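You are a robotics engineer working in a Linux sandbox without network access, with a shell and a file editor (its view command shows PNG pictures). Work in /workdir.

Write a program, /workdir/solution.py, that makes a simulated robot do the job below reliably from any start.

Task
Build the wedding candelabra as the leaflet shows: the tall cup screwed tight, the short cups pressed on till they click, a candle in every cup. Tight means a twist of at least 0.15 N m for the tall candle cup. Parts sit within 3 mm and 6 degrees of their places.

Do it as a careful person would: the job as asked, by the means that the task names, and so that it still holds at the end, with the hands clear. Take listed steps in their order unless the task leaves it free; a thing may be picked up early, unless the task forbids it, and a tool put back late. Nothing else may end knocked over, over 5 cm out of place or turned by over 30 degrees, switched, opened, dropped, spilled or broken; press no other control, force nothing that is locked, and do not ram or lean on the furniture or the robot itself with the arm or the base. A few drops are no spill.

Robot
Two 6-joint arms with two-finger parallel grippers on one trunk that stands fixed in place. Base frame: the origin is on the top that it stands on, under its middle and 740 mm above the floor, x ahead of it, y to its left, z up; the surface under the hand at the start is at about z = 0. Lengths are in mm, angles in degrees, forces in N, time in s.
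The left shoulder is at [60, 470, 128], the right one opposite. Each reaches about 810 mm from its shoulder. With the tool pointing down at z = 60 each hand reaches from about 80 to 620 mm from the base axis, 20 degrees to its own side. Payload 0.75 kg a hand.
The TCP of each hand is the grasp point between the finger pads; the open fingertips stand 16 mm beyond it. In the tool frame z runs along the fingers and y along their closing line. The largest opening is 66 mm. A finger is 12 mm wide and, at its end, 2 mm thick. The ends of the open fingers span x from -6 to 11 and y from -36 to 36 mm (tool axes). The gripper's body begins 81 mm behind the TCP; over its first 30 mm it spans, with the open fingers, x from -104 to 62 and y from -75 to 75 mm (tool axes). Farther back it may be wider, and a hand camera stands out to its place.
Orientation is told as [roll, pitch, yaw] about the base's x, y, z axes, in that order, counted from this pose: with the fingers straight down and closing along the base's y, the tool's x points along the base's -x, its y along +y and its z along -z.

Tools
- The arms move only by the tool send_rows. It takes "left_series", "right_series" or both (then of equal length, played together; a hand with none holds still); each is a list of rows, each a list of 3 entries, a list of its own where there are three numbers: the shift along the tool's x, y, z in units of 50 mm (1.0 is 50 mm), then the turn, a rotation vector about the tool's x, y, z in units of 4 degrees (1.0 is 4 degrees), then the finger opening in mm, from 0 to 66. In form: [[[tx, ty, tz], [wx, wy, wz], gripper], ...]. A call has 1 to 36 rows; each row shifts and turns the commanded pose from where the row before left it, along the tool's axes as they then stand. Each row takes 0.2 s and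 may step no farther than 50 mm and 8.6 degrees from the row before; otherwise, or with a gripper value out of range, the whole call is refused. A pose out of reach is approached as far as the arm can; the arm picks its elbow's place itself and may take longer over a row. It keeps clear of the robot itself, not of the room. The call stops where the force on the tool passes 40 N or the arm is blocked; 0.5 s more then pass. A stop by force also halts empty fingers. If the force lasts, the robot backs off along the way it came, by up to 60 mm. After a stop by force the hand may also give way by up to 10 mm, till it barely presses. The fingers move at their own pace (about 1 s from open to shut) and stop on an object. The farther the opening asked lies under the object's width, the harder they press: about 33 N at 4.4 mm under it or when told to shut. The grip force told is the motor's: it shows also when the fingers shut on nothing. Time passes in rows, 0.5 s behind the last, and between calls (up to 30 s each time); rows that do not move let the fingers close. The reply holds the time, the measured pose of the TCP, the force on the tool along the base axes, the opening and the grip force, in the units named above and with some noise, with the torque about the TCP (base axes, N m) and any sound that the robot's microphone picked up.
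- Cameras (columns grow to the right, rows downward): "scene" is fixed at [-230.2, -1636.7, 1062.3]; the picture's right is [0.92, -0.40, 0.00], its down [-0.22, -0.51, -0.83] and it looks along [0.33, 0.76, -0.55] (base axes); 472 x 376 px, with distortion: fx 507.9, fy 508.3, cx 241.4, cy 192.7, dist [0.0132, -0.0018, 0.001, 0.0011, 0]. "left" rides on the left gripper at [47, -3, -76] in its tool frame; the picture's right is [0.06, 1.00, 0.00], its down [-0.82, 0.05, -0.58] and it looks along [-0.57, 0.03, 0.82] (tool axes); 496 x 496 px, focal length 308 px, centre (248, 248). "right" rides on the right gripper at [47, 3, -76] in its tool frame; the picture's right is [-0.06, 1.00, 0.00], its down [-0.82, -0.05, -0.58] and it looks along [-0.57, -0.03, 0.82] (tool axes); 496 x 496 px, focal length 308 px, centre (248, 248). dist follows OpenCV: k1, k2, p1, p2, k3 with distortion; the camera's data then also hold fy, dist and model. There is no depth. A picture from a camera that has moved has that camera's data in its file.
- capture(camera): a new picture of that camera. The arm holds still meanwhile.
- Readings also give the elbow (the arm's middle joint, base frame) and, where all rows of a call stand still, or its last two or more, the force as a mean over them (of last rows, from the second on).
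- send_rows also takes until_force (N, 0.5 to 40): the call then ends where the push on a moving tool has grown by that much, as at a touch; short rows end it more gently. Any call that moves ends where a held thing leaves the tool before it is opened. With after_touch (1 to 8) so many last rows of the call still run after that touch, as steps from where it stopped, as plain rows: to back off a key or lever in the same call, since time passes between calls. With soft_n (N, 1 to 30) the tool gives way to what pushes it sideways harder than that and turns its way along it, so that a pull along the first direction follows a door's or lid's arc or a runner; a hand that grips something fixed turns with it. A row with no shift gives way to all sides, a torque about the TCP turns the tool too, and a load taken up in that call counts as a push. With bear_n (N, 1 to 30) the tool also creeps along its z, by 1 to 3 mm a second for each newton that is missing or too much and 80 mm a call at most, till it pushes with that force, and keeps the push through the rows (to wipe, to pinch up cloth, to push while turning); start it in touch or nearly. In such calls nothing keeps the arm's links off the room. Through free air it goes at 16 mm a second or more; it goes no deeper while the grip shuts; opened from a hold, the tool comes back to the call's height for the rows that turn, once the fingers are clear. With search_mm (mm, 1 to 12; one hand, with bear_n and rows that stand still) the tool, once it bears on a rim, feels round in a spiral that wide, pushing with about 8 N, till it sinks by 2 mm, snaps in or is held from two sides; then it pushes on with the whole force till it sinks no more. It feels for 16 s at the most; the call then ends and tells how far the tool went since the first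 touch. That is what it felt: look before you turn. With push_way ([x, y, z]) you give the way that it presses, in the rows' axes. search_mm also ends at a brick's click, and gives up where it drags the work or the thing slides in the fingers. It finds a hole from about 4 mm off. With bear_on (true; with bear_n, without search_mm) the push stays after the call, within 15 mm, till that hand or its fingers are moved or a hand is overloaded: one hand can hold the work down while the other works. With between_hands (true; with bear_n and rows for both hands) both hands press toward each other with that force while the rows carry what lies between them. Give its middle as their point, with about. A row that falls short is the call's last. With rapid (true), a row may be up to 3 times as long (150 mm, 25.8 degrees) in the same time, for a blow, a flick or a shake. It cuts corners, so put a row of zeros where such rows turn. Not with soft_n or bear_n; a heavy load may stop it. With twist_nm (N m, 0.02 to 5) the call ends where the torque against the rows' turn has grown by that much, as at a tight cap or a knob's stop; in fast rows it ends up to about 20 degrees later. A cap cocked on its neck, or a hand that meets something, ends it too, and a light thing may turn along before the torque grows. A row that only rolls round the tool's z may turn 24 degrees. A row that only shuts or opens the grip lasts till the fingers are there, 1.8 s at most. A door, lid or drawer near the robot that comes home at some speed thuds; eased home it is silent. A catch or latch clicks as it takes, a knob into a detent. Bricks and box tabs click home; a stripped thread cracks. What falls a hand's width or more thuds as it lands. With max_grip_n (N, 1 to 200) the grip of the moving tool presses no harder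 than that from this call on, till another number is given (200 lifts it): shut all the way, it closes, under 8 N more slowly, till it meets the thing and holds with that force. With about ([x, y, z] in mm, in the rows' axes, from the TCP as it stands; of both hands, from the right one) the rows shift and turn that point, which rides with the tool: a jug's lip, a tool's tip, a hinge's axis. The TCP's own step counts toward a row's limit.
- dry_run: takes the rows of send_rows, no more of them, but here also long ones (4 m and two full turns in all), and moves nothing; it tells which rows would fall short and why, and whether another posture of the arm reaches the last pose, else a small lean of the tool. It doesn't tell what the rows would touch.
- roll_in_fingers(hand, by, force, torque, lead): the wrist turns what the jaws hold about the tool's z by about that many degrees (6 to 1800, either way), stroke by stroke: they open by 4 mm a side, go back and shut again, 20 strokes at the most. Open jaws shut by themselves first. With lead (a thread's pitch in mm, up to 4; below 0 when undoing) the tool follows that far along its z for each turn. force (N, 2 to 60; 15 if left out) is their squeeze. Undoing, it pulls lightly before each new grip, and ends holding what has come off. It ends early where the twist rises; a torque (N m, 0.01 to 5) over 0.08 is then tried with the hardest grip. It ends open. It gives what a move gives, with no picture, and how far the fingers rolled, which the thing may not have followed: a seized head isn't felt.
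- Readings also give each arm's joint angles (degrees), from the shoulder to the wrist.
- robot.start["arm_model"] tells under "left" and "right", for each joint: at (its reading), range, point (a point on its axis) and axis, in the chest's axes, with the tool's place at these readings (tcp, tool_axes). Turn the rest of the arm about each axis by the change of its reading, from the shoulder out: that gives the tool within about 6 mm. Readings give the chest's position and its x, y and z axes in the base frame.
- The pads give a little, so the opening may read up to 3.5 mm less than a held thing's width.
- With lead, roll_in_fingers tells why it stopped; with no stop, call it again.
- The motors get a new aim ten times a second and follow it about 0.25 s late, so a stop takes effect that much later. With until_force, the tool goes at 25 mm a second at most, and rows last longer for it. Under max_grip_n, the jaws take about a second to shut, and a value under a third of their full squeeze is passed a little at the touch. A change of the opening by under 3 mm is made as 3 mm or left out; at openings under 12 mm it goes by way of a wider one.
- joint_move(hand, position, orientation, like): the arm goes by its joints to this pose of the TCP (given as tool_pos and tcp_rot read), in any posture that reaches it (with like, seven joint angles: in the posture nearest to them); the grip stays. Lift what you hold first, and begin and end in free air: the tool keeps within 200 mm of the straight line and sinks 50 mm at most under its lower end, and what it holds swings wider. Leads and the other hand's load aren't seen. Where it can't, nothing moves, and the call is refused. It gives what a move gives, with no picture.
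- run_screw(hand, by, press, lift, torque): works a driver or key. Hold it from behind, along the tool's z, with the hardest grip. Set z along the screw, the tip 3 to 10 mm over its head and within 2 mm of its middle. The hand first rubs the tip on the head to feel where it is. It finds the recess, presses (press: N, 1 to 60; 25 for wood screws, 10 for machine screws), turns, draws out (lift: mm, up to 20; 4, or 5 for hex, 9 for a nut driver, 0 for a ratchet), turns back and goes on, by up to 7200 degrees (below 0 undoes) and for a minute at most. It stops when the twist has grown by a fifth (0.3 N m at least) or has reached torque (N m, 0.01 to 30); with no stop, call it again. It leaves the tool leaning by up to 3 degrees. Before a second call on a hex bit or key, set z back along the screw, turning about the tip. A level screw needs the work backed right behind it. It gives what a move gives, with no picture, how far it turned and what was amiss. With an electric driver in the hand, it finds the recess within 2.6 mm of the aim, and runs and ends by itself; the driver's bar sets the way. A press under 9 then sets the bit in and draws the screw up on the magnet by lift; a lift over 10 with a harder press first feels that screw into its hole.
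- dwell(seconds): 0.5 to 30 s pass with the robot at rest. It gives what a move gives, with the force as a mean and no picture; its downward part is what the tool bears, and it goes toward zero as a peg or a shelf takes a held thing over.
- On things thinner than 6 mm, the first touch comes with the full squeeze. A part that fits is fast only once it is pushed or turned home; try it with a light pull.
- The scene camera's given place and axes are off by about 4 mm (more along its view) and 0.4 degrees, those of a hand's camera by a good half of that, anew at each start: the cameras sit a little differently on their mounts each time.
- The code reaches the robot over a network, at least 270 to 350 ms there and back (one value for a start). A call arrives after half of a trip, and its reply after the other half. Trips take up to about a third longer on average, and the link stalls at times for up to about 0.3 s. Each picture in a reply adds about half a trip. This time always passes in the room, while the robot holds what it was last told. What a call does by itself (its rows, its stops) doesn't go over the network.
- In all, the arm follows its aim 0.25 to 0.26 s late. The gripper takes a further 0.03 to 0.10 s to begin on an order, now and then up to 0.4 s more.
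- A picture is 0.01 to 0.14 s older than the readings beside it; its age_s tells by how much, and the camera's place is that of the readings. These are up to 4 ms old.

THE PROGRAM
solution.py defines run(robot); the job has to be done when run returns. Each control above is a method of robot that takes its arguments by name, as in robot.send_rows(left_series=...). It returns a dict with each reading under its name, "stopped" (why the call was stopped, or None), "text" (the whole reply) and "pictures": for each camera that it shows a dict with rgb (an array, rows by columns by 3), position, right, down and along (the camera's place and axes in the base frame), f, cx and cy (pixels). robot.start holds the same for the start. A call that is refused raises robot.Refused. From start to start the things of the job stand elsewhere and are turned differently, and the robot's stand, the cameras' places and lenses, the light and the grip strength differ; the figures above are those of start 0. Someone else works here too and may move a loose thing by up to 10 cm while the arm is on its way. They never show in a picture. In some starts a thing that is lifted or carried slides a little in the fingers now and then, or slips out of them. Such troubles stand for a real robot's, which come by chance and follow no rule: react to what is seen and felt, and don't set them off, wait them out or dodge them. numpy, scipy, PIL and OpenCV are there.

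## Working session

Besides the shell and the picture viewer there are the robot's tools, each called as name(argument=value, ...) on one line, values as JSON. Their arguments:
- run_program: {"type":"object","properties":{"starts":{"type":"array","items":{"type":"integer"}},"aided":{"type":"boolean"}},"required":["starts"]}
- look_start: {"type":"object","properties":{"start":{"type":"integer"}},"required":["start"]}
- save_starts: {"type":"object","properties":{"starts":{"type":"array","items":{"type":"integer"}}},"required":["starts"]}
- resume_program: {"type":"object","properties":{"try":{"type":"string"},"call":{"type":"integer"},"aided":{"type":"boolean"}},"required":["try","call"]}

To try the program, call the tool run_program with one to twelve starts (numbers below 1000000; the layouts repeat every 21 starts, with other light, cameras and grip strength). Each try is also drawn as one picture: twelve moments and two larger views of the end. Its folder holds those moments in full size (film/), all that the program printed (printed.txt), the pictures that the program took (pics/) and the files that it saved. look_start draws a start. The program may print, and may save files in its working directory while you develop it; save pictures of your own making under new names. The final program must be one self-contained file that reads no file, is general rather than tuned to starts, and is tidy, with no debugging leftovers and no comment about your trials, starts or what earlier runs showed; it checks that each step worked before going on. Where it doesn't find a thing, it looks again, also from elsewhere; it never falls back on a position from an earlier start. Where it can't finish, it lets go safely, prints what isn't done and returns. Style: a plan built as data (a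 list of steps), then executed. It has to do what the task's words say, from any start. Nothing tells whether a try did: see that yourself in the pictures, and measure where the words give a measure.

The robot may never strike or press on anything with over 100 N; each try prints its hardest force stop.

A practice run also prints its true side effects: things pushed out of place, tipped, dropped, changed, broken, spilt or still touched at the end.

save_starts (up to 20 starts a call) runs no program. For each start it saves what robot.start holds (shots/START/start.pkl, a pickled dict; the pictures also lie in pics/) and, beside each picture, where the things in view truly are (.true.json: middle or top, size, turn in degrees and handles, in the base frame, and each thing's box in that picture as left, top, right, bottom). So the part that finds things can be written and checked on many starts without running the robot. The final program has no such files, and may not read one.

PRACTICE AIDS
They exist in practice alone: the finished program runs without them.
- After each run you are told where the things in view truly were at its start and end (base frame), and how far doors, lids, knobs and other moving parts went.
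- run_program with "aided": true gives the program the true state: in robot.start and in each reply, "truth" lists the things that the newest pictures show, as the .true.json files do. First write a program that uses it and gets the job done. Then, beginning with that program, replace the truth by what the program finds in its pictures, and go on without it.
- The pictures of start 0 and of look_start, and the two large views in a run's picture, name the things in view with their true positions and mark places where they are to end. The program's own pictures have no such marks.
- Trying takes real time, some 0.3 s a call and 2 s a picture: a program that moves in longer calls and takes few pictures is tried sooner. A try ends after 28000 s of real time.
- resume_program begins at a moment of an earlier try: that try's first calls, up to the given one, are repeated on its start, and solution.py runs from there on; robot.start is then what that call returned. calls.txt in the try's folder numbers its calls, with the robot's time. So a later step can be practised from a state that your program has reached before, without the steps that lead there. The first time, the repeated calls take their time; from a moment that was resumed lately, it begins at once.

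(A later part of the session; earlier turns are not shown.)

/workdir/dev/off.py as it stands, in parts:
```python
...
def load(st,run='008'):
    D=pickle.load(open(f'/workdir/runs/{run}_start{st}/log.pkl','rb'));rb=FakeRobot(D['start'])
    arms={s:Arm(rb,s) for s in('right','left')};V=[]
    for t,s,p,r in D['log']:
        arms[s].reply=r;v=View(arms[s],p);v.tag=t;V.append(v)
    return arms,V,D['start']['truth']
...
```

```bash
cd /workdir && cat src/20_shapes.py
```

```text
# ---------------------------------------------------------------- the parts' shapes

def circle(radius, z, count, phase=0.0):
    angle = np.radians(phase + np.arange(count) * 360.0 / count)
    return np.c_[radius * np.cos(angle), radius * np.sin(angle), np.full(count, float(z))]


class Lathe:
    """A turned solid, given by the corners (radius, height) of its section, counter-clockwise."""

    def __init__(self, *corners):
        self.corners = np.array(corners, float)
        self.steps = np.roll(self.corners, -1, 0) - self.corners
        self.normals = self.steps[:, ::-1] * [1, -1] / norm(self.steps)[:, None]
        section = np.zeros((520, 280), np.uint8)
        cv2.fillPoly(section, [np.int32(self.corners * 4)], 1)
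        self.section = cv2.erode(section, np.ones((3, 3))) > 0

    def contains(self, points):
        row, column = np.int32(points[..., 2] * 4), np.int32(norm(points[..., :2]) * 4)
        return self.section[row.clip(0, 519), column.clip(0, 279)] & (row > 0)

    def edges(self, eye):
        """Points on the outlines and sharp rims seen from eye, and the edges' directions there."""
        points, ways = [], []
        for i, ((radius, z), step, normal) in enumerate(zip(self.corners, self.steps, self.normals)):
            if radius > 0:
                rim = circle(radius, z, int(np.clip(radius * 2.5, 12, 56)))
                sight = np.c_[rim[:, :2] @ eye[:2] / radius - radius, eye[2] - rim[:, 2]]
                before, after = sight @ self.normals[i - 1] > 0, sight @ normal > 0
                rim = rim[(before != after) | (before & (normal @ self.normals[i - 1] < 0.55))]
                points.append(rim)
                ways.append(np.cross([0, 0, 1], rim) / radius)
            count = int(norm(step) / 2.5)
            if count and normal[0] > 0.3:
                r, h = (self.corners[i] + np.outer((np.arange(count) + 0.5) / count, step)).T
                cosine = (r - normal[1] * (eye[2] - h) / normal[0]) / max(norm(eye[:2]), 1e-6)
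                r, h, cosine = (values[abs(cosine) < 1] for values in (r, h, cosine))
                for sign in (-1, 1):
                    angle = np.arctan2(eye[1], eye[0]) + sign * np.arccos(cosine)
                    outward = np.c_[np.cos(angle), np.sin(angle)]
                    points.append(np.c_[outward * r[:, None], h])
                    ways.append(np.c_[outward * step[0], np.full(len(h), step[1])] / norm(step))
        return np.vstack(points), np.vstack(ways)


class Block:
    """A square prism. Its edges are those of its top, and with upright=True its two outlines as well."""

    def __init__(self, half, bottom, top, count, upright=False):
        self.half, self.bottom, self.top, self.count, self.upright = half, bottom, top, count, upright

    def contains(self, points):
        z = points[..., 2]
        return (abs(points[..., :2]).max(-1) < self.half - 0.3) & (z > self.bottom) & (z < self.top - 0.3)

    def edges(self, eye):
        points, ways = [], []
        along = np.linspace(-0.85, 0.85, self.count)
        for quarter in turn("z", np.arange(4) * 90.0):
            points.append(apply(quarter, [(self.half, self.half * s, self.top) for s in along]))
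            ways.append(np.tile(quarter[:3, 1], (self.count, 1)))
            x, y, _ = apply(quarter.T, eye)
            if self.upright and (x > self.half) != (y > self.half):
                heights = np.arange(self.bottom + 4, self.top, 3.0)
                points.append(apply(quarter, [(self.half, self.half, z) for z in heights]))
                ways.append(np.tile([0, 0, 1.0], (len(heights), 1)))
        return np.vstack(points), np.vstack(ways)


@dataclass(eq=False)
class Shape:
    name: str
    solids: list            # (solid, its place in the part)
    bulk: list              # (x, y, radius, top): upright cylinders that enclose the part
    marks: list = ()        # (colour, points, weight): the colours by which it is spotted
    period: float = 0.0     # the turn after which it looks the same; 0 for a round part
    width: float = 0.0      # where the fingers hold it
    grip_height: float = 0.0

    @property
    def height(self):
        return max(top for *_, top in self.bulk)

    def hides(self, points, eye):
        """Which of the points lie behind the part, seen from eye."""
        rays = (eye - points) / norm(eye - points)[:, None]
        probes = points[:, None] + rays[:, None] * np.r_[1.2:12:1.2, 12:130:2.5][:, None]
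        return np.any([solid.contains(probes - place).any(1) for solid, place in self.solids], 0)

    def edges(self, eye):
        found = [solid.edges(eye - place) for solid, place in self.solids]
        points = np.vstack([points + place for (points, _), (_, place) in zip(found, self.solids)])
        seen = ~self.hides(points, eye)
        return points[seen], np.vstack([ways for _, ways in found])[seen]


def round_part(name, section, width, grip_height, marks):
    solid = Lathe(*section)
    return Shape(name, [(solid, MIDDLE)], [(0, 0, *solid.corners.max(0))], marks, 0, width, grip_height)


def brass_marks(*heights):
    return [("brass", circle(6, z, 4), 1 / len(heights)) for z in heights]


MIDDLE = np.zeros(3)
ARM_ENDS = circle(85, 0, 4)
ROSES = circle(48, 0, 8)
PLINTH_TOP, DOME_TOP, POST_TOP, STUD_TOP = 22.0, 34.0, 104.0, 117.0
PAN_TOP, STEP_TOP, PIN_TOP = 21.0, 26.0, 38.0

SLAB = Shape("plinth", [(Block(64.7, 0, PLINTH_TOP, 14), MIDDLE)],
             [(0, 0, 22, DOME_TOP), (0, 0, 6.5, STUD_TOP)] + [(x, y, 46, 23) for x, y, _ in circle(46, 0, 4, 45)],
             [("white", np.r_[circle(55, 22, 4), circle(77, 22, 4, 45), circle(60, 22, 8, 22.5)], 0.8),
              ("white", np.r_[circle(77, 22, 4), circle(84, 22, 8, 22.5)], -0.8),
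              ("brass", circle(13, 28, 6), 0.3)], period=90)
POST = Shape("post", [(Lathe((0, 22), (22, 22), (22, 26), (15, 32), (9, DOME_TOP), (0, DOME_TOP)), MIDDLE),
                      (Block(4.5, DOME_TOP, POST_TOP, 3, upright=True), MIDDLE),
                      (Lathe((0, POST_TOP), (3, POST_TOP), (3, 116), (2.2, STUD_TOP), (0, STUD_TOP)), MIDDLE)],
             [(0, 0, 6.5, STUD_TOP)], period=90)
ROSE = Lathe((0, 12), (6, 13), (12, 21), (14, 30), (12.5, 35), (8, 38), (0, 39))
RING = Shape("rose ring", [(Lathe((22.7, 0), (57, 0), (57, 8), (22.7, 8)), MIDDLE)] + [(ROSE, p) for p in ROSES],
             [(0, 0, 68, 16)] + [(x, y, 14, 39) for x, y, _ in ROSES],
             [("pink", np.vstack([circle(8, 32, 5) + p for p in ROSES[::2]]), 0.7), ("green", circle(28, 8, 8), 0.4)],
             period=90, width=27, grip_height=33)
ARM_END = Shape("arm's end", [(Lathe((0, 18), (11.7, 18), (11.9, PAN_TOP), (7, PAN_TOP), (7, STEP_TOP), (4, STEP_TOP),
                                     (4, 36), (2.7, PIN_TOP), (0, PIN_TOP)), MIDDLE)], [(0, 0, 12.5, PIN_TOP)])
CROSSPIECE = Shape("crosspiece",
                   [(Lathe((0, 0), (15, 0), (15, 14), (0, 14)), MIDDLE), (Block(4.9, 14, 14, 4), MIDDLE)]
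                   + [(ARM_END.solids[0][0], p) for p in ARM_ENDS],
                   [(0, 0, 15, 14)] + [(x, y, 12.5, PIN_TOP) for x, y, _ in ARM_ENDS]
                   + [(x, y, 5, 18) for r in (24, 38, 52, 66) for x, y, _ in circle(r, 0, 4)],
                   [("brass", circle(10, 12, 4, 45), 0.25), ("brass", np.r_[circle(30, 8, 4), circle(55, 8, 4)], 0.3),
                    ("brass", np.r_[circle(79, 21, 4), circle(91, 21, 4)], 0.55)], period=90, width=30, grip_height=16)
COLUMN = round_part("column", [(7, 0), (14, 0), (13.7, 3), (9.5, 7), (9.5, 12), (14.6, 19), (16.4, 27), (14.5, 36),
                               (9, 45), (13.8, 51), (14.4, 55.7), (7.4, 55.8)], 32, 36, brass_marks(12, 27, 39))
TALL_CUP = round_part("tall cup", [(0, 0), (11.4, 0), (11.4, 3), (8.8, 6), (8.8, 31), (14, 36), (14.1, 57.3),
                                   (15.5, 58.3), (15.6, 59.7), (12.4, 59.7), (11.3, 56), (11, 38), (0, 38)], 28, 53,
                      brass_marks(12, 33, 48))
SHORT_CUP = round_part("short cup", [(0, 0), (11.7, 0), (11.7, 3), (8.5, 6), (8.5, 11), (14.1, 15.3), (14.2, 36.3),
                                     (15.5, 37.3), (15.6, 38.7), (12.4, 38.7), (11.3, 35), (11, 17), (0, 17)], 28, 32,
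                       brass_marks(12, 21, 33))
DISH = round_part("drip dish", [(8.5, 0.7), (12, 0), (25.4, 2.2), (27.1, 12.8), (24.2, 12.7), (24.2, 4), (7.2, 3.7)],
                  54, 18, [("white", circle(18, 8, 8), 1.0), ("white", circle(36, 8, 8), -0.8)])
CANDLE = round_part("candle", [(0, 0), (10.6, 0), (10.4, 91.5), (9, 100.5), (3.4, 109), (0, 109)], 21, 70, [])
RACK_HOLES = np.c_[np.arange(-100, 101, 50.0), np.zeros(5), np.full(5, 8.0)]
RACK = Shape("candle rack", [(Block(23, 0, 30, 2), hole * [1, 1, 0]) for hole in RACK_HOLES],
             [(x, 0, 26, 30) for x in range(-100, 101, 25)],
             [("rack", np.array([(x, y, 27) for x in range(-115, 116, 23) for y in (-16, 16)]), 1.0),
              ("rack", np.array([(x, y, 27) for x in range(-100, 101, 50) for y in (-42, 42)]), -0.4),
              ("rack", np.array([(x, y, 27) for x in (-142, 142) for y in (-12, 12)]), -0.3)], period=180)


@dataclass(eq=False)
class Thing:
    shape: Shape
    pose: np.ndarray        # in the base frame; while it is held, in the tool's frame
    placed: bool = False

    @property
    def xy(self):
        return self.pose[:2, 3]
```

```bash
cd /workdir && cat src/30_vision.py
```

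```text
# ---------------------------------------------------------------- pictures

def mount_of(side):
    """The hand camera's pose in the tool frame, as it is meant to be."""
    sign = 1 if side == "right" else -1
    pose = shift(47.0, 2.8 * sign, -75.7)
    axes = [[-0.0599 * sign, -0.8166, -0.574], [0.9982, -0.049 * sign, -0.0344 * sign], [0.0, -0.5751, 0.8181]]
    pose[:3, :3] = Rotation.from_matrix(axes).as_matrix()
    return pose


def finger_outline(gap, sign):
    """Corners of a finger as the hand camera sees it: outer edge, two tip corners, inner edge."""
    corners = np.array([[14.06, 16.14, -15], [8.64, 0.07, 16], [-1.51, -0.12, 15.31], [-18.2, 4.58, -30]])
    return (corners + [0, gap / 2, 0]) * [1, sign, 1]


def ramp(values, low, high):
    return np.clip((values - low) / (high - low), 0, 1)


def likeness(colour, rgb):
    """How much pixels look like one of the named colours, from 0 to 1."""
    red, green, blue = np.moveaxis(np.log(rgb / 225 + 0.03), -1, 0)
    warm, yellow = red - green, green - blue
    if colour == "brass":
        return ramp(yellow - 0.6 * warm, 0.17, 0.33) * ramp(warm, -0.12, -0.04)
    if colour == "white":
        return ramp(yellow, 0.1, 0.05) * ramp(green, -0.9, -0.6) * ramp(warm, 0.2, 0.12)
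    if colour == "pink":
        return ramp(warm - yellow, 0.4, 0.7) * ramp(warm, 0.25, 0.4)
    if colour == "green":
        return ramp(warm, -0.05, -0.13)
    if colour == "rack":
        return ramp(warm, 0.16, 0.23) * ramp(yellow, 0.1, 0.17) * ramp(yellow, 0.65, 0.5)
    return ramp(abs(warm - 0.11), 0.11, 0.07) * ramp(abs(yellow - 0.15), 0.16, 0.12) * ramp(green, -1.5, -1.2)


class View:
    """One picture of a hand camera, with the joint readings that go with it."""

    def __init__(self, arm, picture):
        self.arm, self.gap, self.focal = arm, arm.gap, picture["f"]
        self.centre = np.array([picture["cx"], picture["cy"]]) - 0.5
        self.joints = inverse(arm.side, arm.camera_bias @ camera_pose(picture) @ inv(mount_of(arm.side)))
        self.image = cv2.GaussianBlur(picture["rgb"], (0, 0), 0.6)
        self.clear = np.zeros(self.image.shape[:2], np.uint8)
        self.clear[3:-3, 3:-3] = 1
        for sign in (-1, 1):
            outer, near, far, inner = self.pixels(apply(inv(arm.mount), finger_outline(self.gap, sign)))
            side = self.centre[0] + sign * 400
            corners = [near + (outer - near) * 9, near, far, far + (inner - far) * 9, (side, 900)]
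            cv2.fillPoly(self.clear, [np.int32(corners)], 0)
            cv2.fillPoly(self.clear, [np.int32([far + (0, 18), (side, 225), (side, 900)])], 0)
        self.clear = cv2.erode(self.clear, np.ones((7, 7)))

    @property
    def tool(self):
        return self.arm.true_pose(self.joints)

    @property
    def camera(self):
        return self.tool @ self.arm.mount

    def pixels(self, points):
        """Projects points that are given in the camera's frame."""
        return points[..., :2] / np.maximum(points[..., 2:], 1.0) * self.focal + self.centre

    def project(self, points):
        return self.pixels(apply(inv(self.camera), points))

    def sample(self, pixels, image=None):
        image = self.image if image is None else image
        return cv2.remap(image, np.float32(pixels.clip(-9, 999)), None, cv2.INTER_LINEAR).astype(np.float32)

    def shows(self, pixels):
        column, row = np.moveaxis(np.int32(pixels.clip(0, len(self.clear) - 1)), -1, 0)
        return self.clear[row, column] > 0


def camera_pose(picture):
    pose = shift(*picture["position"])
    pose[:3, :3] = Rotation.from_matrix(np.c_[picture["right"], picture["down"], picture["along"]]).as_matrix()
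    return pose


class Edges:
    """Points on a model's edges in one view, with the picture's edges found across each of them."""

    def __init__(self, view, pose, points, ways, span, pale=False):
        self.view, self.points, self.span = view, points, span
        self.to_camera = inv(view.camera) @ pose
        self.pixels = view.pixels(apply(self.to_camera, points))
        along = view.pixels(apply(self.to_camera, points + 0.1 * ways)) - self.pixels
        along /= norm(along)[:, None] + 1e-9
        self.normals = along[:, ::-1] * [-1, 1]
        self.steps = np.arange(-span - 1, span + 1.1, 0.5)
        across = self.pixels[:, None] + self.normals[:, None] * self.steps[:, None]
        profile = np.mean([view.sample(across + along[:, None] * s) for s in (-1.2, 0, 1.2)], 0)
        change = profile[:, 2:] - profile[:, :-2]
        slope = np.maximum(-change[..., 2], 0) if pale else norm(change) / 1.4
        left, middle, right = slope[:, :-2], slope[:, 1:-1], slope[:, 2:]
        peak = (middle > left) & (middle >= right) & (middle > 3.5)
        self.offsets = self.steps[2:-2] + 0.25 * (left - right) / np.minimum(left - 2 * middle + right, -1e-6) * peak
        self.strength = peak * middle / (middle + (25 if pale else 12))

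    def moved(self, motion):
        """How far across the edges the points move in the picture, for a motion in the model's frame."""
        return ((self.view.pixels(apply(self.to_camera @ motion, self.points)) - self.pixels) * self.normals).sum(1)

    def nearest(self, expected, window):
        """The offset and the strength of the best edge near the expected offset, for each point."""
        merit = self.strength * np.exp(-0.5 * ((self.offsets - np.reshape(expected, (-1, 1))) / window) ** 2)
        rows, best = np.arange(len(merit)), merit.argmax(1)
        return self.offsets[rows, best], merit[rows, best]


def edges_of(view, shape, pose, span, others=()):
    """The edges of a part that a view should show; others are the things that may hide them."""
    eye = view.camera[:3, 3]
    points, ways = shape.edges(apply(inv(pose), eye))
    seen = view.shows(view.project(apply(pose, points)))
    for other in others:
        if seen.any():
            into = inv(other.pose)
            seen[seen] = ~other.shape.hides(apply(into @ pose, points[seen]), apply(into, eye))
    if seen.sum() < max(10, 0.2 * len(seen)):
        return None
    return Edges(view, pose, points[seen], ways[seen], span, pale=shape is SLAB)


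def fit(shape, pose, views, spread, others=()):
    """Moves a part's pose, by about the spread (x, y, z and turns about them), till its edges match the views.

    Returns the pose, and from 0 to 1 how well the edges are borne out.
    """
    spread = np.maximum(np.array(spread, float), 1e-3)
    start, random, quality = pose, np.random.default_rng(0), 0.0
    for narrowing in (1.0, 0.3, 0.0):
        found = []
        for view in views:
            scale = view.focal / norm(view.camera[:3, 3] - pose[:3, 3])
            span = np.ceil(3 + narrowing * scale * 2 * (spread[:3].max() + spread[3:].max()))
            found.append(edges_of(view, shape, pose, min(span, 40), others))
        found = [edges for edges in found if edges]
        if not found:
            return pose, 0.0
        slopes = [np.transpose([edges.moved(twist(step)) / 0.01 for step in 0.01 * np.eye(6)]) for edges in found]
        gone, best = untwist(inv(start) @ pose), np.zeros(6)
        for share in (1.0, 0.4, 0.15) if narrowing else ():
            trials = np.vstack([best, best + random.normal(size=(500, 6)) * spread * narrowing * share])
            merit = -0.006 * (((trials + gone) / spread) ** 2).sum(1) * sum(len(s) for s in slopes)
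            for edges, slope in zip(found, slopes):
                blur = 1.4 + 0.12 * edges.span * share
                field_ = ndimage.gaussian_filter1d(ndimage.maximum_filter1d(edges.strength, 3), blur) * blur
                index = np.int32((trials @ slope.T + edges.span) * 2 + 0.5).clip(0, field_.shape[1] - 1)
                merit += field_[np.arange(len(slope)), index].sum(1)
            best = trials[merit.argmax()]
        slope = np.vstack(slopes)
        for window in (2.0, 1.5, 1.0, 0.8):
            offset, merit = np.hstack([edges.nearest(s @ best, window) for edges, s in zip(found, slopes)])
            weight = merit / (1 + (offset - slope @ best) ** 2)
            best = np.linalg.solve(slope.T @ (slope * weight[:, None]) + np.diag(spread ** -2.0),
                                   slope.T @ (weight * offset) - gone / spread ** 2)
        pose, quality = pose @ twist(best), float(np.mean(merit > 0.25))
    return pose, quality


class Mosaic:
    """The colours that several views show over a stretch of the table, at any height."""
    CELL = 3.0

    def __init__(self, views, low, high):
        self.views, self.layers = views, {}
        self.grid = np.stack(np.meshgrid(*(np.arange(a, b, self.CELL) for a, b in zip(low, high)), indexing="ij"), -1)

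    def layer(self, colour, z):
        if (colour, z) not in self.layers:
            points = np.dstack([self.grid, np.full(self.grid.shape[:2], z)])
            total, count = np.zeros((2,) + points.shape[:2], np.float32)
            for view in self.views:
                pixels = view.project(points)
                weight = view.shows(pixels) * ramp(-norm(points - view.camera[:3, 3]), -750, -350)
                total += weight * likeness(colour, view.sample(pixels))
                count += weight
            self.layers[colour, z] = total / (count + 0.05)
        return self.layers[colour, z]

    def spot(self, shape, most, base=0.0, least=0.3):
        """The likeliest poses of a part that stands at the height base, going by its colours."""
        yaws = np.arange(0, shape.period or 1, 4.0)
        scores = np.zeros((len(yaws),) + self.grid.shape[:2], np.float32)
        for score, yaw in zip(scores, yaws):
            for colour, points, weight in shape.marks:
                layer = self.layer(colour, base + points[0, 2])
                for x, y, _ in apply(turn("z", yaw), points) / self.CELL:
                    move = np.float32([[1, 0, -y], [0, 1, -x]])
                    score += weight / len(points) * cv2.warpAffine(layer, move, layer.shape[::-1])
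        score = cv2.GaussianBlur(scores.max(0), (0, 0), 1.0)
        peaks = np.argwhere((score == ndimage.maximum_filter(score, 9)) & (score > least))
        peaks = sorted(peaks, key=lambda peak: -score[tuple(peak)])[:most]
        return [(shift(*self.grid[i, j], base) @ turn("z", yaws[scores[:, i, j].argmax()]), float(score[i, j]))
                for i, j in peaks]


def stereo_points(first, second):
    """Points on textured surfaces, from two views taken side by side."""
    def grey(view):
        return cv2.cvtColor(view.image, cv2.COLOR_RGB2GRAY).astype(np.float32)[::2, ::2]

    def mean(image):
        return cv2.blur(image, (5, 5))

    a, b = grey(first), grey(second)
    lens = np.array([[first.focal / 2, 0, first.centre[0] / 2], [0, first.focal / 2, first.centre[1] / 2], [0, 0, 1]])
    step = inv(second.camera) @ first.camera
    spread_a = mean(a * a) - mean(a) ** 2
    nearness = np.linspace(1 / 1500, 1 / 100, 110)
    match = np.zeros((len(nearness),) + a.shape, np.float32)
    for layer, near in zip(match, nearness):
        plane = lens @ (step[:3, :3] + np.outer(step[:3, 3], [0, 0, near])) @ inv(lens)
        warped, clear = (cv2.warpPerspective(image, plane, a.shape, flags=cv2.INTER_LINEAR | cv2.WARP_INVERSE_MAP)
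                         for image in (b, second.clear[::2, ::2].astype(np.float32)))
        layer[:] = ((mean(a * warped) - mean(a) * mean(warped)) * (mean(clear) > 0.99)
                    / np.sqrt((spread_a + 2) * (mean(warped * warped) - mean(warped) ** 2 + 2)))
    best, index = match.max(0), match.argmax(0)
    rival = np.where(abs(np.arange(len(nearness))[:, None, None] - index) > 3, match, -1).max(0)
    good = (best > 0.88) & (best - rival > 0.12) & (mean(first.clear[::2, ::2].astype(np.float32)) > 0.99)
    labels = np.where(good, index + 9, 0).astype(np.int16)
    cv2.filterSpeckles(labels, 0, 25, 2)
    rows, columns = np.nonzero(labels)
    rays = np.c_[columns, rows, np.ones(len(rows))] @ inv(lens).T
    return apply(first.camera, rays / nearness[index[rows, columns], None])
```

```bash
cd /workdir && cat src/40_arm.py src/50_calibration.py
```

```text
# ---------------------------------------------------------------- the arms

OPEN = 66.0


class Arm:
    """One arm. All poses given to it and taken from it are true ones, corrected by its calibration."""

    # joint offsets, shift and lean of the foot, shift and turn of the camera, sag of shoulder, elbow and wrist
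    ERROR_SPREAD = np.array([2.0] * 6 + [4, 4, 4, 0.3, 0.3] + [2, 2, 3, 0.25, 0.25, 0.25] + [0.5, 0.5, 1.0])

    def __init__(self, robot, side):
        self.robot, self.side, self.reply = robot, side, robot.start
        self.errors = np.zeros(len(self.ERROR_SPREAD))
        self.command, self.opening, self.held = self.reading, OPEN, None
        picture = robot.start["pictures"][side]
        self.camera_bias = shift(*((self.reading @ mount_of(side))[:3, 3] - picture["position"]))

    @property
    def reading(self):
        roll, pitch, yaw = self.reply[self.side + "_tcp_rot"]
        return shift(*self.reply[self.side + "_tool_pos"]) @ turn("z", yaw) @ turn("y", pitch) @ turn("x", roll) @ tool_axes(0)

    @property
    def gap(self):
        return self.reply[self.side + "_finger_gap"]

    @property
    def pose(self):
        return self.true_pose(inverse(self.side, self.reading))

    @property
    def mount(self):
        return twist(self.errors[11:17] * [1, 1, 1, 0, 0, 0]) @ mount_of(self.side) @ twist(self.errors[11:17] * [0, 0, 0, 1, 1, 1])

    def deflection(self, joints):
        """How far the joints truly are from their readings, in radians."""
        _, shoulder, elbow, _, wrist, _ = np.moveaxis(joints, -1, 0)
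        hand = 0.09 * np.sin(shoulder + elbow + wrist)
        forearm = 0.42 * np.sin(shoulder + elbow) + hand
        upper_arm = 0.13 * np.cos(shoulder) + 0.66 * np.sin(shoulder) + forearm
        sag = np.stack([0 * hand, upper_arm, forearm, 0 * hand, hand, 0 * hand], -1)
        return np.radians(self.errors[:6] + sag * np.insert(self.errors[17:], [0, 2, 3], 0))

    def foot(self):
        shoulder = shift(*SHOULDER[self.side])
        return shoulder @ twist(np.r_[self.errors[6:11], 0]) @ inv(shoulder)

    def true_pose(self, joints):
        return self.foot() @ forward(self.side, joints + self.deflection(joints))

    def joints_for(self, pose):
        """The joint readings at which the tool truly has this pose."""
        true = inverse(self.side, inv(self.foot()) @ pose)
        return true - self.deflection(true - self.deflection(true))

    def send(self, commands, opening=None, **options):
        """Plays commanded poses, one a row; returns why the call was cut short, if it was."""
        self.opening = self.opening if opening is None else float(np.clip(opening, 0, OPEN))
        for first in range(0, len(commands), 36):
            rows = []
            for command in commands[first:first + 36]:
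                step = untwist(inv(self.command) @ command)
                rows.append([(step[:3] / 50).tolist(), (step[3:] / 4).tolist(), self.opening])
                self.command = command
            self.call("send_rows", **{self.side + "_series": rows}, **options)
            short = self.reply["stopped"] or ("out of reach" if "out of reach" in self.reply["text"] else None)
            if short:
                self.command = self.reading
                return short
        return None

    def call(self, control, **arguments):
        self.reply = getattr(self.robot, control)(**arguments)
        return self.reply["text"]
# ---------------------------------------------------------------- calibration

@dataclass
class Sighting:
    """Edge points of a landmark (of the fingers, where there is none) and where a view shows them."""
    view: View
    landmark: Thing
    points: np.ndarray
    pixels: np.ndarray
    normals: np.ndarray


def sighting_from(edges, landmark, expected=0.0):
    offset, merit = edges.nearest(expected, 1.0)
    good = merit > 0.25
    return Sighting(edges.view, landmark, edges.points[good],
                    (edges.pixels + edges.normals * offset[:, None])[good], edges.normals[good])


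def sight_landmark(view, landmark, guess, spread):
    if norm(view.camera[:3, 3] - guess[:3, 3]) > 620:
        return None
    pose, quality = fit(landmark.shape, guess, [view], spread)
    edges = edges_of(view, landmark.shape, pose, 3)
    return sighting_from(edges, landmark) if edges and quality > (0.75 if landmark.shape is SLAB else 0.55) else None


def sight_fingers(view):
    points, ways = [], []
    for sign in (-1, 1):
        corners = finger_outline(view.gap, sign)
        for a, b in zip(corners, corners[1:]):
            points.append(a + np.outer(np.linspace(0.15, 0.85, 6), b - a))
            ways.append(np.tile(sign * (a - b) / norm(b - a), (6, 1)))
    points, ways = np.vstack(points), np.vstack(ways)
    edges = Edges(view, view.tool, points, ways, 30, pale=True)
    slope = np.transpose([edges.moved(twist(step)) for step in np.eye(6)[:3]])
    trials = np.array(list(product(np.arange(-6, 6.1, 0.5), repeat=3))) * [1, 1, 1.4]
    index = np.int32((trials @ slope.T + edges.span) * 2 + 0.5).clip(0, edges.strength.shape[1] - 1)
    merit = ndimage.gaussian_filter1d(edges.strength, 2.5)[np.arange(len(slope)), index].sum(1)
    return sighting_from(edges, None, slope @ trials[merit.argmax()])


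def adjust(sightings, noises):
    """Fits the arms' errors and the landmarks' places to the sightings; returns the typical miss in pixels."""
    views = list(dict.fromkeys(s.view for s in sightings))
    arms = list(dict.fromkeys(view.arm for view in views))
    landmarks = list(dict.fromkeys(s.landmark for s in sightings if s.landmark))
    counts = [len(s.points) for s in sightings]
    points, pixels, normals = (np.vstack([getattr(s, name) for s in sightings]) for name in ("points", "pixels", "normals"))
    which_view = np.array([views.index(s.view) for s in sightings])
    which_landmark = np.array([landmarks.index(s.landmark) if s.landmark else -1 for s in sightings])
    focal = np.repeat([s.view.focal for s in sightings], counts)[:, None]
    pixels = pixels - np.repeat([s.view.centre for s in sightings], counts, 0)
    joints, size = np.array([view.joints for view in views]), len(Arm.ERROR_SPREAD)

    def residuals(x):
        tools, cameras = np.zeros((2, len(views), 4, 4))
        for i, arm in enumerate(arms):
            arm.errors = x[i * size:(i + 1) * size]
            own = [view.arm is arm for view in views]
            tools[own] = arm.true_pose(joints[own])
            cameras[own] = tools[own] @ arm.mount
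        for landmark, (u, v, yaw) in zip(landmarks, x[len(arms) * size:].reshape(-1, 3)):
            landmark.pose = shift(u, v) @ turn("z", yaw)
        frames = np.where((which_landmark < 0)[:, None, None], tools[which_view],
                          np.array([landmark.pose for landmark in landmarks])[which_landmark])
        into = np.repeat(inv(cameras)[which_view] @ frames, counts, 0)
        seen = np.einsum("nij,nj->ni", into[:, :3, :3], points) + into[:, :3, 3]
        return ((seen[:, :2] / seen[:, 2:] * focal - pixels) * normals).sum(1)

    places = np.ravel([(*landmark.xy, yaw_of(landmark.pose)) for landmark in landmarks])
    x = np.r_[np.hstack([arm.errors for arm in arms]), places]
    spread = np.hstack([Arm.ERROR_SPREAD] * len(arms) + [(99, 99, 99 if t.shape.period else 1e-3) for t in landmarks])
    for noise in noises:
        x = least_squares(residuals, x, spread, noise, 2, np.r_[np.zeros(len(arms) * size), places])
    return float(np.median(abs(residuals(x))))
```

```bash
cd /workdir; cat dev/cal.py dev/off.py dev/det0.py dev/tail_survey.py dev/obs.py; cat build.py
```

```text
exec(open('/workdir/dev/off.py').read())
LOW,HIGH=(0,-790),(640,290)
def align(things,truth):
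    A=[];B=[]
    for t in things:
        c=[np.array(u['centre'][:2]) for u in truth if u['name'].split()[-1]==t.shape.name.split()[-1]]
        if c:
            c=min(c,key=lambda c:norm(c-t.xy))
            if norm(c-t.xy)<40: A.append(t.xy);B.append(c)
    A=np.array(A);B=np.array(B);a=A-A.mean(0);b=B-B.mean(0);ang=np.degrees(np.arctan2((a[:,0]*b[:,1]-a[:,1]*b[:,0]).sum(),(a*b).sum()))
    return shift(*B.mean(0))@turn('z',ang)@shift(*-A.mean(0))
def calib(st):
    arms,V,th=load(st);t0=time.time()
    R=[v for v in V if v.arm.side=='right' and v.tag=='st']
    c=[(Mosaic([v],LOW,HIGH).spot(SLAB,1) or [(None,0)])[0] for v in R]
    pl=Thing(SLAB,max(c,key=lambda c:c[1])[0]);S=[]
    for v in V:
        c=Mosaic([v],pl.xy-170,pl.xy+170).spot(SLAB,1,least=.45)
        if c:
            g=c[0][0];g=g@turn('z',wrap(yaw_of(pl.pose)-yaw_of(g),90)*-1+yaw_of(pl.pose)-yaw_of(g))
            s=sight_landmark(v,pl,g,(2,2,10,3,3,2))
            if s: S.append(s)
    F=[sight_fingers(v) for a in arms.values() for v in [v for v in V if v.arm is a][::4]]
    m=adjust(S+F,(10,3,1,.4));n=[sum(s.view.arm is a for s in S) for a in arms.values()];t1=time.time()
    D=[]
    for a in arms.values():
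      vs=[v for v in V if v.arm is a]
      for p,sc in Mosaic(vs,LOW,HIGH).spot(DISH,8,least=.4):
        if norm(p[:2,3]-pl.xy)>85 and all(norm(p[:2,3]-d.xy)>40 for d in D):
            q=[fit(DISH,p,[v],(4,4,0,0,0,0))[1] for v in vs];
            if sorted(q)[-2]>.6: D.append(Thing(DISH,p))
    for sp in(4,1.5):
        S=[s for v in V for t in [pl]+D for s in [sight_landmark(v,t,t.pose,(sp,sp,sp/3,.2,.2,.5 if t is pl else 0))] if s]
        m2=adjust(S+F,(1,.4))
    A=align([pl]+D,th)
    print(st,n,'med %.2f %.2f'%(m,m2),len(S),'t %.1f %.1f'%(t1-t0,time.time()-t1),'align',untwist(A)[[0,1,5]],[min(norm(apply(A,t.pose[:3,3])[:2]-u['centre'][:2]) for u in th).round(1).item() for t in [pl]+D])
    print('   sag',*[a.errors[17:] for a in arms.values()])
    return arms,V,th,pl,D,A,S
if __name__=='__main__':
  for st in map(int,sys.argv[1:]):
    arms,V,th,pl,D,A,S=calib(st)
    pickle.dump(({k:(a.errors,0) for k,a in arms.items()},pl.pose,[d.pose for d in D],A),open(f'/workdir/dev/cal{st}.pkl','wb'))
# offline helpers
import pickle,sys,time,glob,json
sys.path.insert(0,'/workdir')
exec('\n'.join(open(f).read() for f in sorted(glob.glob('/workdir/src/*.py'))))
from mont import mont
np.set_printoptions(suppress=True,precision=2,linewidth=200)
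class FakeRobot:
    def __init__(s,start): s.start=start
def load(st,run='008'):
    D=pickle.load(open(f'/workdir/runs/{run}_start{st}/log.pkl','rb'));rb=FakeRobot(D['start'])
    arms={s:Arm(rb,s) for s in('right','left')};V=[]
    for t,s,p,r in D['log']:
        arms[s].reply=r;v=View(arms[s],p);v.tag=t;V.append(v)
    return arms,V,D['start']['truth']
def draw(view,items,scale=2,box=None):
    im=cv2.resize(view.image,None,fx=scale,fy=scale,interpolation=cv2.INTER_CUBIC)
    for shape,pose in items:
        P,_=shape.edges(apply(inv(pose),view.camera[:3,3]));u=view.project(apply(pose,P));ok=view.shows(u)
        for (x,y),o in zip((u+.5)*scale-.5,ok):
            if 0<=x<im.shape[1]-1 and 0<=y<im.shape[0]-1: im[int(y+.5),int(x+.5)]=(0,255,255) if o else (255,0,0)
    if box is not None:
        c,h=box;x,y=np.int32(np.clip(c,h,496-h)*scale);h=int(h*scale);im=im[y-h:y+h,x-h:x+h]
    return im
exec(open('/workdir/dev/cal.py').read().rsplit('\nif __'+'name__',1)[0])
def loadcal(st):
    arms,V,th=load(st);c,pl,D,A=pickle.load(open(f'/workdir/dev/cal{st}.pkl','rb'))
    for k,a in arms.items(): a.errors,a.table_colour=c[k]
    return arms,V,th,Thing(SLAB,pl),[Thing(DISH,d) for d in D],A
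NAMES={'plinth':SLAB,'ring':RING,'column':COLUMN,'crosspiece':CROSSPIECE,'dish':DISH,'candle':CANDLE,'tall':TALL_CUP,'short':SHORT_CUP}
def truths(th,A):
    return [Thing(NAMES[t['name'].split()[0 if 'cup' in t['name'] else -1]],inv(A)@shift(*t['centre'][:2],8 if t['name']=='dinner candle' else 0)@turn('z',t['yaw'])) for t in th]
if __name__=='__main__':
    ims=[];stats={}
    for st in (0,1,3,11,13,16,18):
        arms,V,th,pl,D,A=loadcal(st);T=truths(th,A)
        for a in arms.values():
            vs=[v for v in V if v.arm is a]
            def col(P):
                C=[v.sample(v.project(P)[None])[0][v.shows(v.project(P))] for v in vs if norm(v.camera[:3,3]-P[0])<480]
                return np.vstack(C) if C else np.zeros((0,3))
            w=col(apply(pl.pose,circle(45,22,24)));w=w[w.max(1)<250];w=np.median(w/w[:,1:2],0)*np.median(w[:,1]);print(st,a.side,w,a.table_colour)
            cand=[t for t in T if t.shape is CANDLE];rk=np.array([(a_.pose[:3,3]+b.pose[:3,3])/2+[0,0,18] for a_,b in zip(cand,cand[1:])])
            ring=[t for t in T if t.shape is RING][0]
            sets={'dish':[apply(d.pose,circle(17,6,8)) for d in D],'wood':[apply(d.pose,circle(36,0,8)) for d in D]+[apply(ring.pose,circle(85,0,12))],'plinth':[apply(pl.pose,circle(45,22,24))],
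              'brass':[apply(t.pose,circle(5,z,4)) for t in T if t.shape in(COLUMN,TALL_CUP,SHORT_CUP) for z in(12,22,32)],'wax':[apply(t.pose,circle(4,z,4)) for t in cand for z in(50,70,90)],
              'green':[apply(ring.pose,circle(28,8,16))],'pink':[apply(ring.pose,circle(48,33,4))],'rack':[p+circle(3,0,4) for p in rk]}
            for k,Ps in sets.items():
                C=np.vstack([col(P) for P in Ps])/w;stats.setdefault(k,[]).append(np.log(C+.03))
        if st in(1,18):
          for sh in NAMES.values():
            t=[t for t in T if t.shape is sh][0]
            vs=sorted([v for v in V if v.shows(v.project(apply(t.pose,np.r_[circle(20,0,4),circle(20,sh.height,4)]))).all()],key=lambda v:norm(v.camera[:3,3]-t.pose[:3,3]))
            p,q=fit(sh,t.pose,vs[:6],(2,2,0,0,0,2 if sh.period else 0));v=vs[0]
            h=int(np.ptp(v.project(apply(p,sh.edges(apply(inv(p),v.camera[:3,3]))[0])),axis=0).max()*.58)
            im=draw(v,[(sh,p)],max(2,int(round(230/h))),(v.project(apply(p,[0,0,sh.height/2])),h));ims.append(cv2.resize(im,(460,460),interpolation=cv2.INTER_AREA));print('  ',sh.name,round(q,2),untwist(inv(t.pose)@p)[[0,1,5]])
    for k,L in stats.items():
        L=np.vstack(L);f=np.c_[L[:,0]-L[:,1],L[:,1]-L[:,2],L[:,1]];print(k,'warm,yellow,level',np.percentile(f,[5,25,50,75,95],axis=0).T.tolist().__repr__()[:0],*np.percentile(f,[5,25,50,75,95],axis=0).T)
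    mont(ims,4,'view/a.png')
import pickle,time
def read_pose(r,side):
    T=shift(*r[side+'_tool_pos']);T[:3,:3]=Rotation.from_euler('xyz',r[side+'_tcp_rot'],degrees=True).as_matrix()
    return T@turn('y',180)
class A0:
    def __init__(s,robot,side): s.robot=robot;s.side=side;s.r=robot.start;s.cmd=read_pose(s.r,side)
    def go(s,T,still=1,**kw):
        d=untwist(inv(s.cmd)@T);n=int(np.ceil(max(norm(d[:3])/40,norm(d[3:])/7,1e-6)));rows=[];P=s.cmd
        for i in range(n):
            Q=between(s.cmd,T,(i+1)/n);e=untwist(inv(P)@Q);rows.append([(e[:3]/50).tolist(),(e[3:]/4).tolist(),66]);P=Q
        rows+=[[[0,0,0],[0,0,0],66]]*still
        while rows: s.r=s.robot.send_rows(**{s.side+'_series':rows[:36]},**kw);rows=rows[36:]
        s.cmd=T
        if s.r['stopped']: print(s.side,s.r['stopped'])
    def snap(s,tag): LOG.append((tag,s.side,s.robot.capture(camera=s.side)['pictures'][s.side],{k:v for k,v in s.r.items() if k not in('pictures','truth')}))
LOG=[]
def ok(side,T):
    q=inverse(side,T);return np.all((q>JOINT_MIN)&(q<JOINT_MAX))
def station(side,az,r,tilt,z=265): return shift(*SHOULDER[side][:2])@turn('z',az)@shift(r,0,z)@tool_axes(0,tilt)
def aim(side,P,yaw,tilt,d,roll=0):
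    az=np.degrees(np.arctan2(*(P-SHOULDER[side])[1::-1]))
    return shift(*P)@tool_axes(az+yaw,tilt)@turn('x',roll)@shift(-47+d*.23,0,76-d*.973)
def run(robot):
    A={s:A0(robot,s) for s in('right','left')};truth=robot.start['truth']
    P=np.r_[[t for t in truth if t['name']=='marble plinth'][0]['centre'][:2],22.]
    for side,st in(('right',[(-75,250,-20),(-25,250,-20),(25,250,-20),(70,250,-20),(75,400,-5),(50,420,-5),(25,420,-5),(0,400,-5),(-30,400,-5)]),('left',[(-30,300,-10),(-55,300,-15),(-78,300,-10),(-75,440,-5),(-55,440,-5),(-35,440,-5)])):
        a=A[side]
        for k in st:
            T=station(side,*k);a.go(T@shift(0,-20));a.snap('st');a.go(T@shift(0,20));a.snap('st2')
        views=[(0,0,270,0),(45,0,290,0),(80,10,270,0),(40,30,330,0),(0,35,380,0),(-40,30,330,0),(-80,10,270,0),(-45,-10,270,0),(0,-20,260,0),(0,5,300,20),(0,5,300,-20)] if side=='right' else [(0,35,430,0),(20,40,470,0),(-20,40,470,0),(0,48,580,0),(15,45,560,0),(-15,45,560,0)]
        for v in views:
            T=aim(side,P,*v)
            if ok(side,T) and T[2,3]>195: a.go(T);a.snap('orbit')
        if side=='left':
            D=max([t['centre'] for t in truth if t['name']=='drip dish'],key=lambda c:-norm(np.array(c[:2])-[220,200]));D=np.array(D,float)
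            for v in[(0,5,320,0),(60,10,320,0),(30,30,380,0),(-30,30,380,0),(-60,10,320,0),(0,10,330,20),(0,10,330,-20)]:
                T=aim(side,D,*v)
                if ok(side,T) and T[2,3]>215: a.go(T);a.snap('orbit2')
        a.go(station(side,-20 if side=='right' else 10,300,0,280))
    # servo experiments
    a=A['right'];S=[]
    def rec(tag,goal): S.append((tag,a.cmd.copy(),read_pose(a.r,'right'),goal,a.r['clock'],a.r['right_contact_force']))
    for k,(az,r,tilt) in enumerate([(30,450,0),(10,350,20)]):
        G=station('right',az,r,tilt,230);a.go(shift(z=40)@G);a.go(G,0);rec('arrive',G)
        for i in range(10):
            e=untwist(inv(read_pose(a.r,'right'))@G);a.go(a.cmd@twist(e),0);rec('servo',G)
        for i in range(3): a.r=robot.dwell(seconds=1);rec('dwell',G)
        for i in range(10):
            G=shift(z=-3)@G;e=untwist(inv(read_pose(a.r,'right'))@G);a.go(a.cmd@twist(e),0);rec('down',G)
    pickle.dump(dict(log=LOG,start=robot.start,servo=S),open('log.pkl','wb'))
exec(open('/workdir/dev/det0.py').read().rsplit('\nif __'+'name__',1)[0])
ims=[]
for st in(0,3,11,16):
    arms,V,th,pl,D,A=loadcal(st);t=time.time()
    P=np.vstack([stereo_points(a,b) for a,b in zip(V,V[1:]) if a.tag=='st']);P=P[(P[:,2]>15)&(P[:,2]<400)]
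    H=np.zeros((170,250));i=np.int32((P[:,0]+50)/5);j=np.int32((P[:,1]+800)/5);k=(i>=0)&(i<170)&(j>=0)&(j<250);np.maximum.at(H,(i[k],j[k]),P[k,2]);print(len(P),time.time()-t)
    im=cv2.applyColorMap(np.uint8(H/400*255),cv2.COLORMAP_JET)[...,::-1]*(H>0)[...,None];im=cv2.resize(np.uint8(im),None,fx=3,fy=3,interpolation=cv2.INTER_NEAREST)
    for u in th: cv2.circle(im,(int((u['centre'][1]+800)*.6),int((u['centre'][0]+50)*.6)),8,(255,255,255),1)
    ims.append(im[::-1,::-1])
mont(ims,2,'view/a.png')
import glob,sys
s='\n\n'.join(open(f).read().rstrip()+'\n' for f in sorted(glob.glob('/workdir/src/*.py')))
for t in sys.argv[1:]: s+='\n\n'+open(f'/workdir/dev/{t}.py').read()
open('/workdir/solution.py','w').write(s);compile(s,'solution.py','exec');print(s.count('\n'),'lines')
```

View /workdir/start0/pics/000_scene.png

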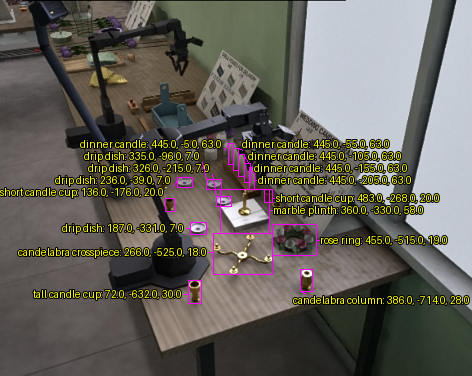

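```bash
cd /workdir && cat dev/lay.py; OMP_NUM_THREADS=1 python3 dev/lay.py; ls view | head -50; python3 -c "
import json
d=json.load(open('shots/0/pics/000_scene.true.json')) if __import__('os').path.exists('shots/0/pics/000_scene.true.json') else None
print(str(d)[:1500])"; ls shots/0 shots/0/pics
```

```text
import json,glob
for s in range(20):
    T={}
    for f in glob.glob(f'shots/{s}/pics/*.true.json'):
        for t in json.load(open(f))['things']: T[(t['name'],tuple(t['centre']))]=t
    o={}
    for (n,c),t in T.items(): o.setdefault(n.split()[-1] if 'cup' not in n else n.split()[0],[]).append((int(c[0]),int(c[1]))+((int(t['yaw']),) if n in('marble plinth','rose ring','candelabra crosspiece') else ()))
    c=sorted(o['candle'],key=lambda p:p[1]);o['candle']=[c[0],c[-1]]
    print(s,' '.join(k[:4]+str(o[k]).replace(' ','')[1:-1] for k in sorted(o)))
0 cand(445,-205),(445,-5) colu(386,-714) cros(266,-525,-42) dish(326,-215),(236,-39),(335,-96),(187,-331) plin(360,-330,-90) ring(455,-515,-90) shor(136,-176),(483,-268) tall(72,-632)
1 cand(408,5),(432,204) colu(280,-503) cros(264,-326,-52) dish(227,62),(108,58),(579,132),(270,145) plin(368,-121,-86) ring(455,-315,-90) shor(327,0),(260,-94) tall(488,-128)
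2 cand(476,-3),(475,197) colu(420,-439) cros(234,-333,-14) dish(143,-21),(162,118),(230,-125),(358,191) plin(361,-117,-91) ring(447,-305,-90) shor(215,-53),(489,-147) tall(338,-531)
3 cand(421,-38),(365,154) colu(441,-568) cros(256,-388,-32) dish(112,-135),(217,73),(281,-37),(548,99) plin(339,-169,-85) ring(455,-365,-90) shor(91,-210),(486,-206) tall(180,-574)
4 cand(431,-3),(425,197) colu(397,-509) cros(276,-319,-33) dish(324,-1),(209,-90),(558,169),(144,127) plin(360,-130,-90) ring(455,-315,-90) shor(136,-29),(474,-158) tall(193,-541)
5 cand(442,18),(409,215) colu(285,-523) cros(264,-318,-40) dish(140,128),(209,1),(574,180),(465,-91) plin(343,-123,-86) ring(455,-315,-90) shor(446,-163),(238,-72) tall(352,-488)
6 cand(476,-110),(425,83) colu(123,-624) cros(282,-418,-47) dish(200,119),(231,-94),(332,50) plin(360,-230,-90) ring(455,-415,-90) shor(511,-535),(203,4),(341,-111) tall(384,-628)
7 cand(468,-182),(433,15) colu(175,-707) cros(278,-538,-64) dish(255,-171),(258,-24),(102,-201),(41,-109) plin(354,-316,-93) ring(455,-515,-90) shor(154,-349),(227,-272) tall(521,-651)
8 cand(457,-114),(457,86) colu(502,-529) cros(264,-437,-32) dish(127,-114),(195,105),(376,-93),(350,94) plin(330,-211,-90) ring(455,-415,-90) shor(314,-8),(165,-193) tall(480,-590)
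9 cand(439,-166),(414,32) colu(254,-725) cros(253,-533,-58) dish(63,-176),(146,6),(169,-325),(543,-7) plin(356,-319,-87) ring(455,-515,-90) shor(465,-269),(234,-203) tall(500,-634)
10 cand(486,-5),(465,194) colu(497,-457) cros(229,-359,3) dish(227,-69),(148,57),(242,100) plin(353,-136,-90) ring(431,-338,179) shor(202,-180),(472,-133),(381,-29) tall(269,-527)
11 cand(460,-11),(417,184) colu(224,-415) cros(212,-235,-79) dish(144,20),(155,122),(235,122),(319,213) plin(409,-133,-92) ring(429,-298,94) shor(291,-84),(88,-58) tall(342,-442)
12 cand(445,-5),(445,195) colu(309,-503) cros(273,-319,-47) dish(264,105),(131,-7),(552,168),(292,217) plin(334,-128,-92) ring(455,-315,-90) shor(218,-35),(302,18) tall(496,-448)
13 cand(451,-5),(484,192) colu(250,-21) cros(283,-317,-42) dish(239,61),(240,200),(352,101),(479,-99) plin(360,-130,-90) ring(455,-315,-90) shor(330,-17),(380,-20),(483,-199)
14 cand(421,-11),(444,188) colu(289,-522) cros(265,-317,-41) dish(133,-41),(87,76),(297,83),(225,196) plin(369,-125,-90) ring(455,-315,-90) shor(239,-36),(246,-139) tall(347,-508)
15 cand(445,-5),(445,195) colu(440,-437) cros(266,-325,-43) dish(199,142),(159,-3),(178,-102),(554,162) plin(353,-116,-88) ring(455,-315,-90) shor(292,34),(477,-176) tall(379,-501)
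16 cand(418,22),(345,208) colu(467,-529) cros(263,-304,-20) dish(158,-77),(139,222),(581,176),(252,50) plin(349,-121,-86) ring(455,-315,-90) shor(232,-139),(484,-134) tall(258,-497)
17 cand(432,-5),(417,195) colu(191,-476) cros(235,-310,-71) dish(239,64),(56,152),(317,4),(336,104) plin(378,-120,-87) ring(445,-312,-91) shor(131,4),(254,-82) tall(325,-518)
18 cand(361,1),(385,199) colu(444,-490) cros(105,-251,-102) dish(222,92),(33,155),(484,158),(193,189) plin(325,-140,-98) ring(345,-340,-88) shor(102,-77),(261,-13) tall(433,-119)
19 cand(463,-182),(449,18) colu(504,-659) cros(258,-537,-52) dish(79,-126),(186,-178),(375,-183),(361,0) plin(359,-322,-91) ring(455,-515,-90) shor(224,-266),(462,-274) tall(178,-731)
a.png
b.png
c.png
d.png
leaf.png
right0.png
right1.png
scene0.png
scene1.png
{'time_s': 0.0, 'things': [{'name': 'marble plinth', 'centre': [360.0, -330.0, 58.0], 'size': [130.0, 130.0, 116.0], 'yaw': -90.0, 'tilt': 0, 'foot_top_z': [0.0, 117.0], 'box': [220, 189, 269, 233]}, {'name': 'rose ring', 'centre': [455.0, -515.0, 19.0], 'size': [140.0, 140.0, 39.0], 'yaw': -90.0, 'tilt': 0, 'foot_top_z': [0.0, 39.0], 'box': [272, 224, 316, 255]}, {'name': 'candelabra column', 'centre': [386.0, -714.0, 28.0], 'size': [33.0, 31.0, 56.0], 'yaw': -175.0, 'tilt': 0, 'foot_top_z': [0.0, 56.0], 'box': [300, 269, 312, 291]}, {'name': 'candelabra crosspiece', 'centre': [266.0, -525.0, 18.0], 'size': [194.0, 194.0, 39.0], 'yaw': -42.0, 'tilt': 0, 'foot_top_z': [-1.0, 38.0], 'box': [213, 233, 272, 274]}, {'name': 'drip dish', 'centre': [326.0, -215.0, 7.0], 'size': [54.0, 54.0, 13.0], 'yaw': -122.0, 'tilt': 0, 'foot_top_z': [0.0, 13.0], 'box': [216, 196, 231, 206]}, {'name': 'drip dish', 'centre': [236.0, -39.0, 7.0], 'size': [54.0, 54.0, 13.0], 'yaw': 98.0, 'tilt': 0, 'foot_top_z':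 [0.0, 13.0], 'box': [177, 177, 192, 187]}, {'name': 'drip dish', 'centre': [335.0, -96.0, 7.0], 'size': [54.0, 54.0, 13.0], 'yaw': -129.0, 'tilt': 0, 'foot_top_z': [0.0, 13.0], 'box': [206, 179, 221, 189]}, {'name': 'drip dish', 'centre': [187.0, -331.0, 7.0], 'size': [54.0, 54.0, 13.0], 'yaw': 112.0, 'tilt': 0, 'foot_top_z': [0.0, 13.0], 'box': [190, 222, 206, 234]}, {'name': 'dinner candle', 'centre': [445.0, -205.0, 63.0], 'size': [21.0, 21.0, 110.0], 'yaw': -90.0, 'tilt': 0, 'foot_top_z
shots/0:
pics
start.pkl

shots/0/pics:
000_left.json
000_left.png
000_left.true.json
000_right.json
000_right.png
000_right.true.json
000_scene.json
000_scene.png
000_scene.true.json
```

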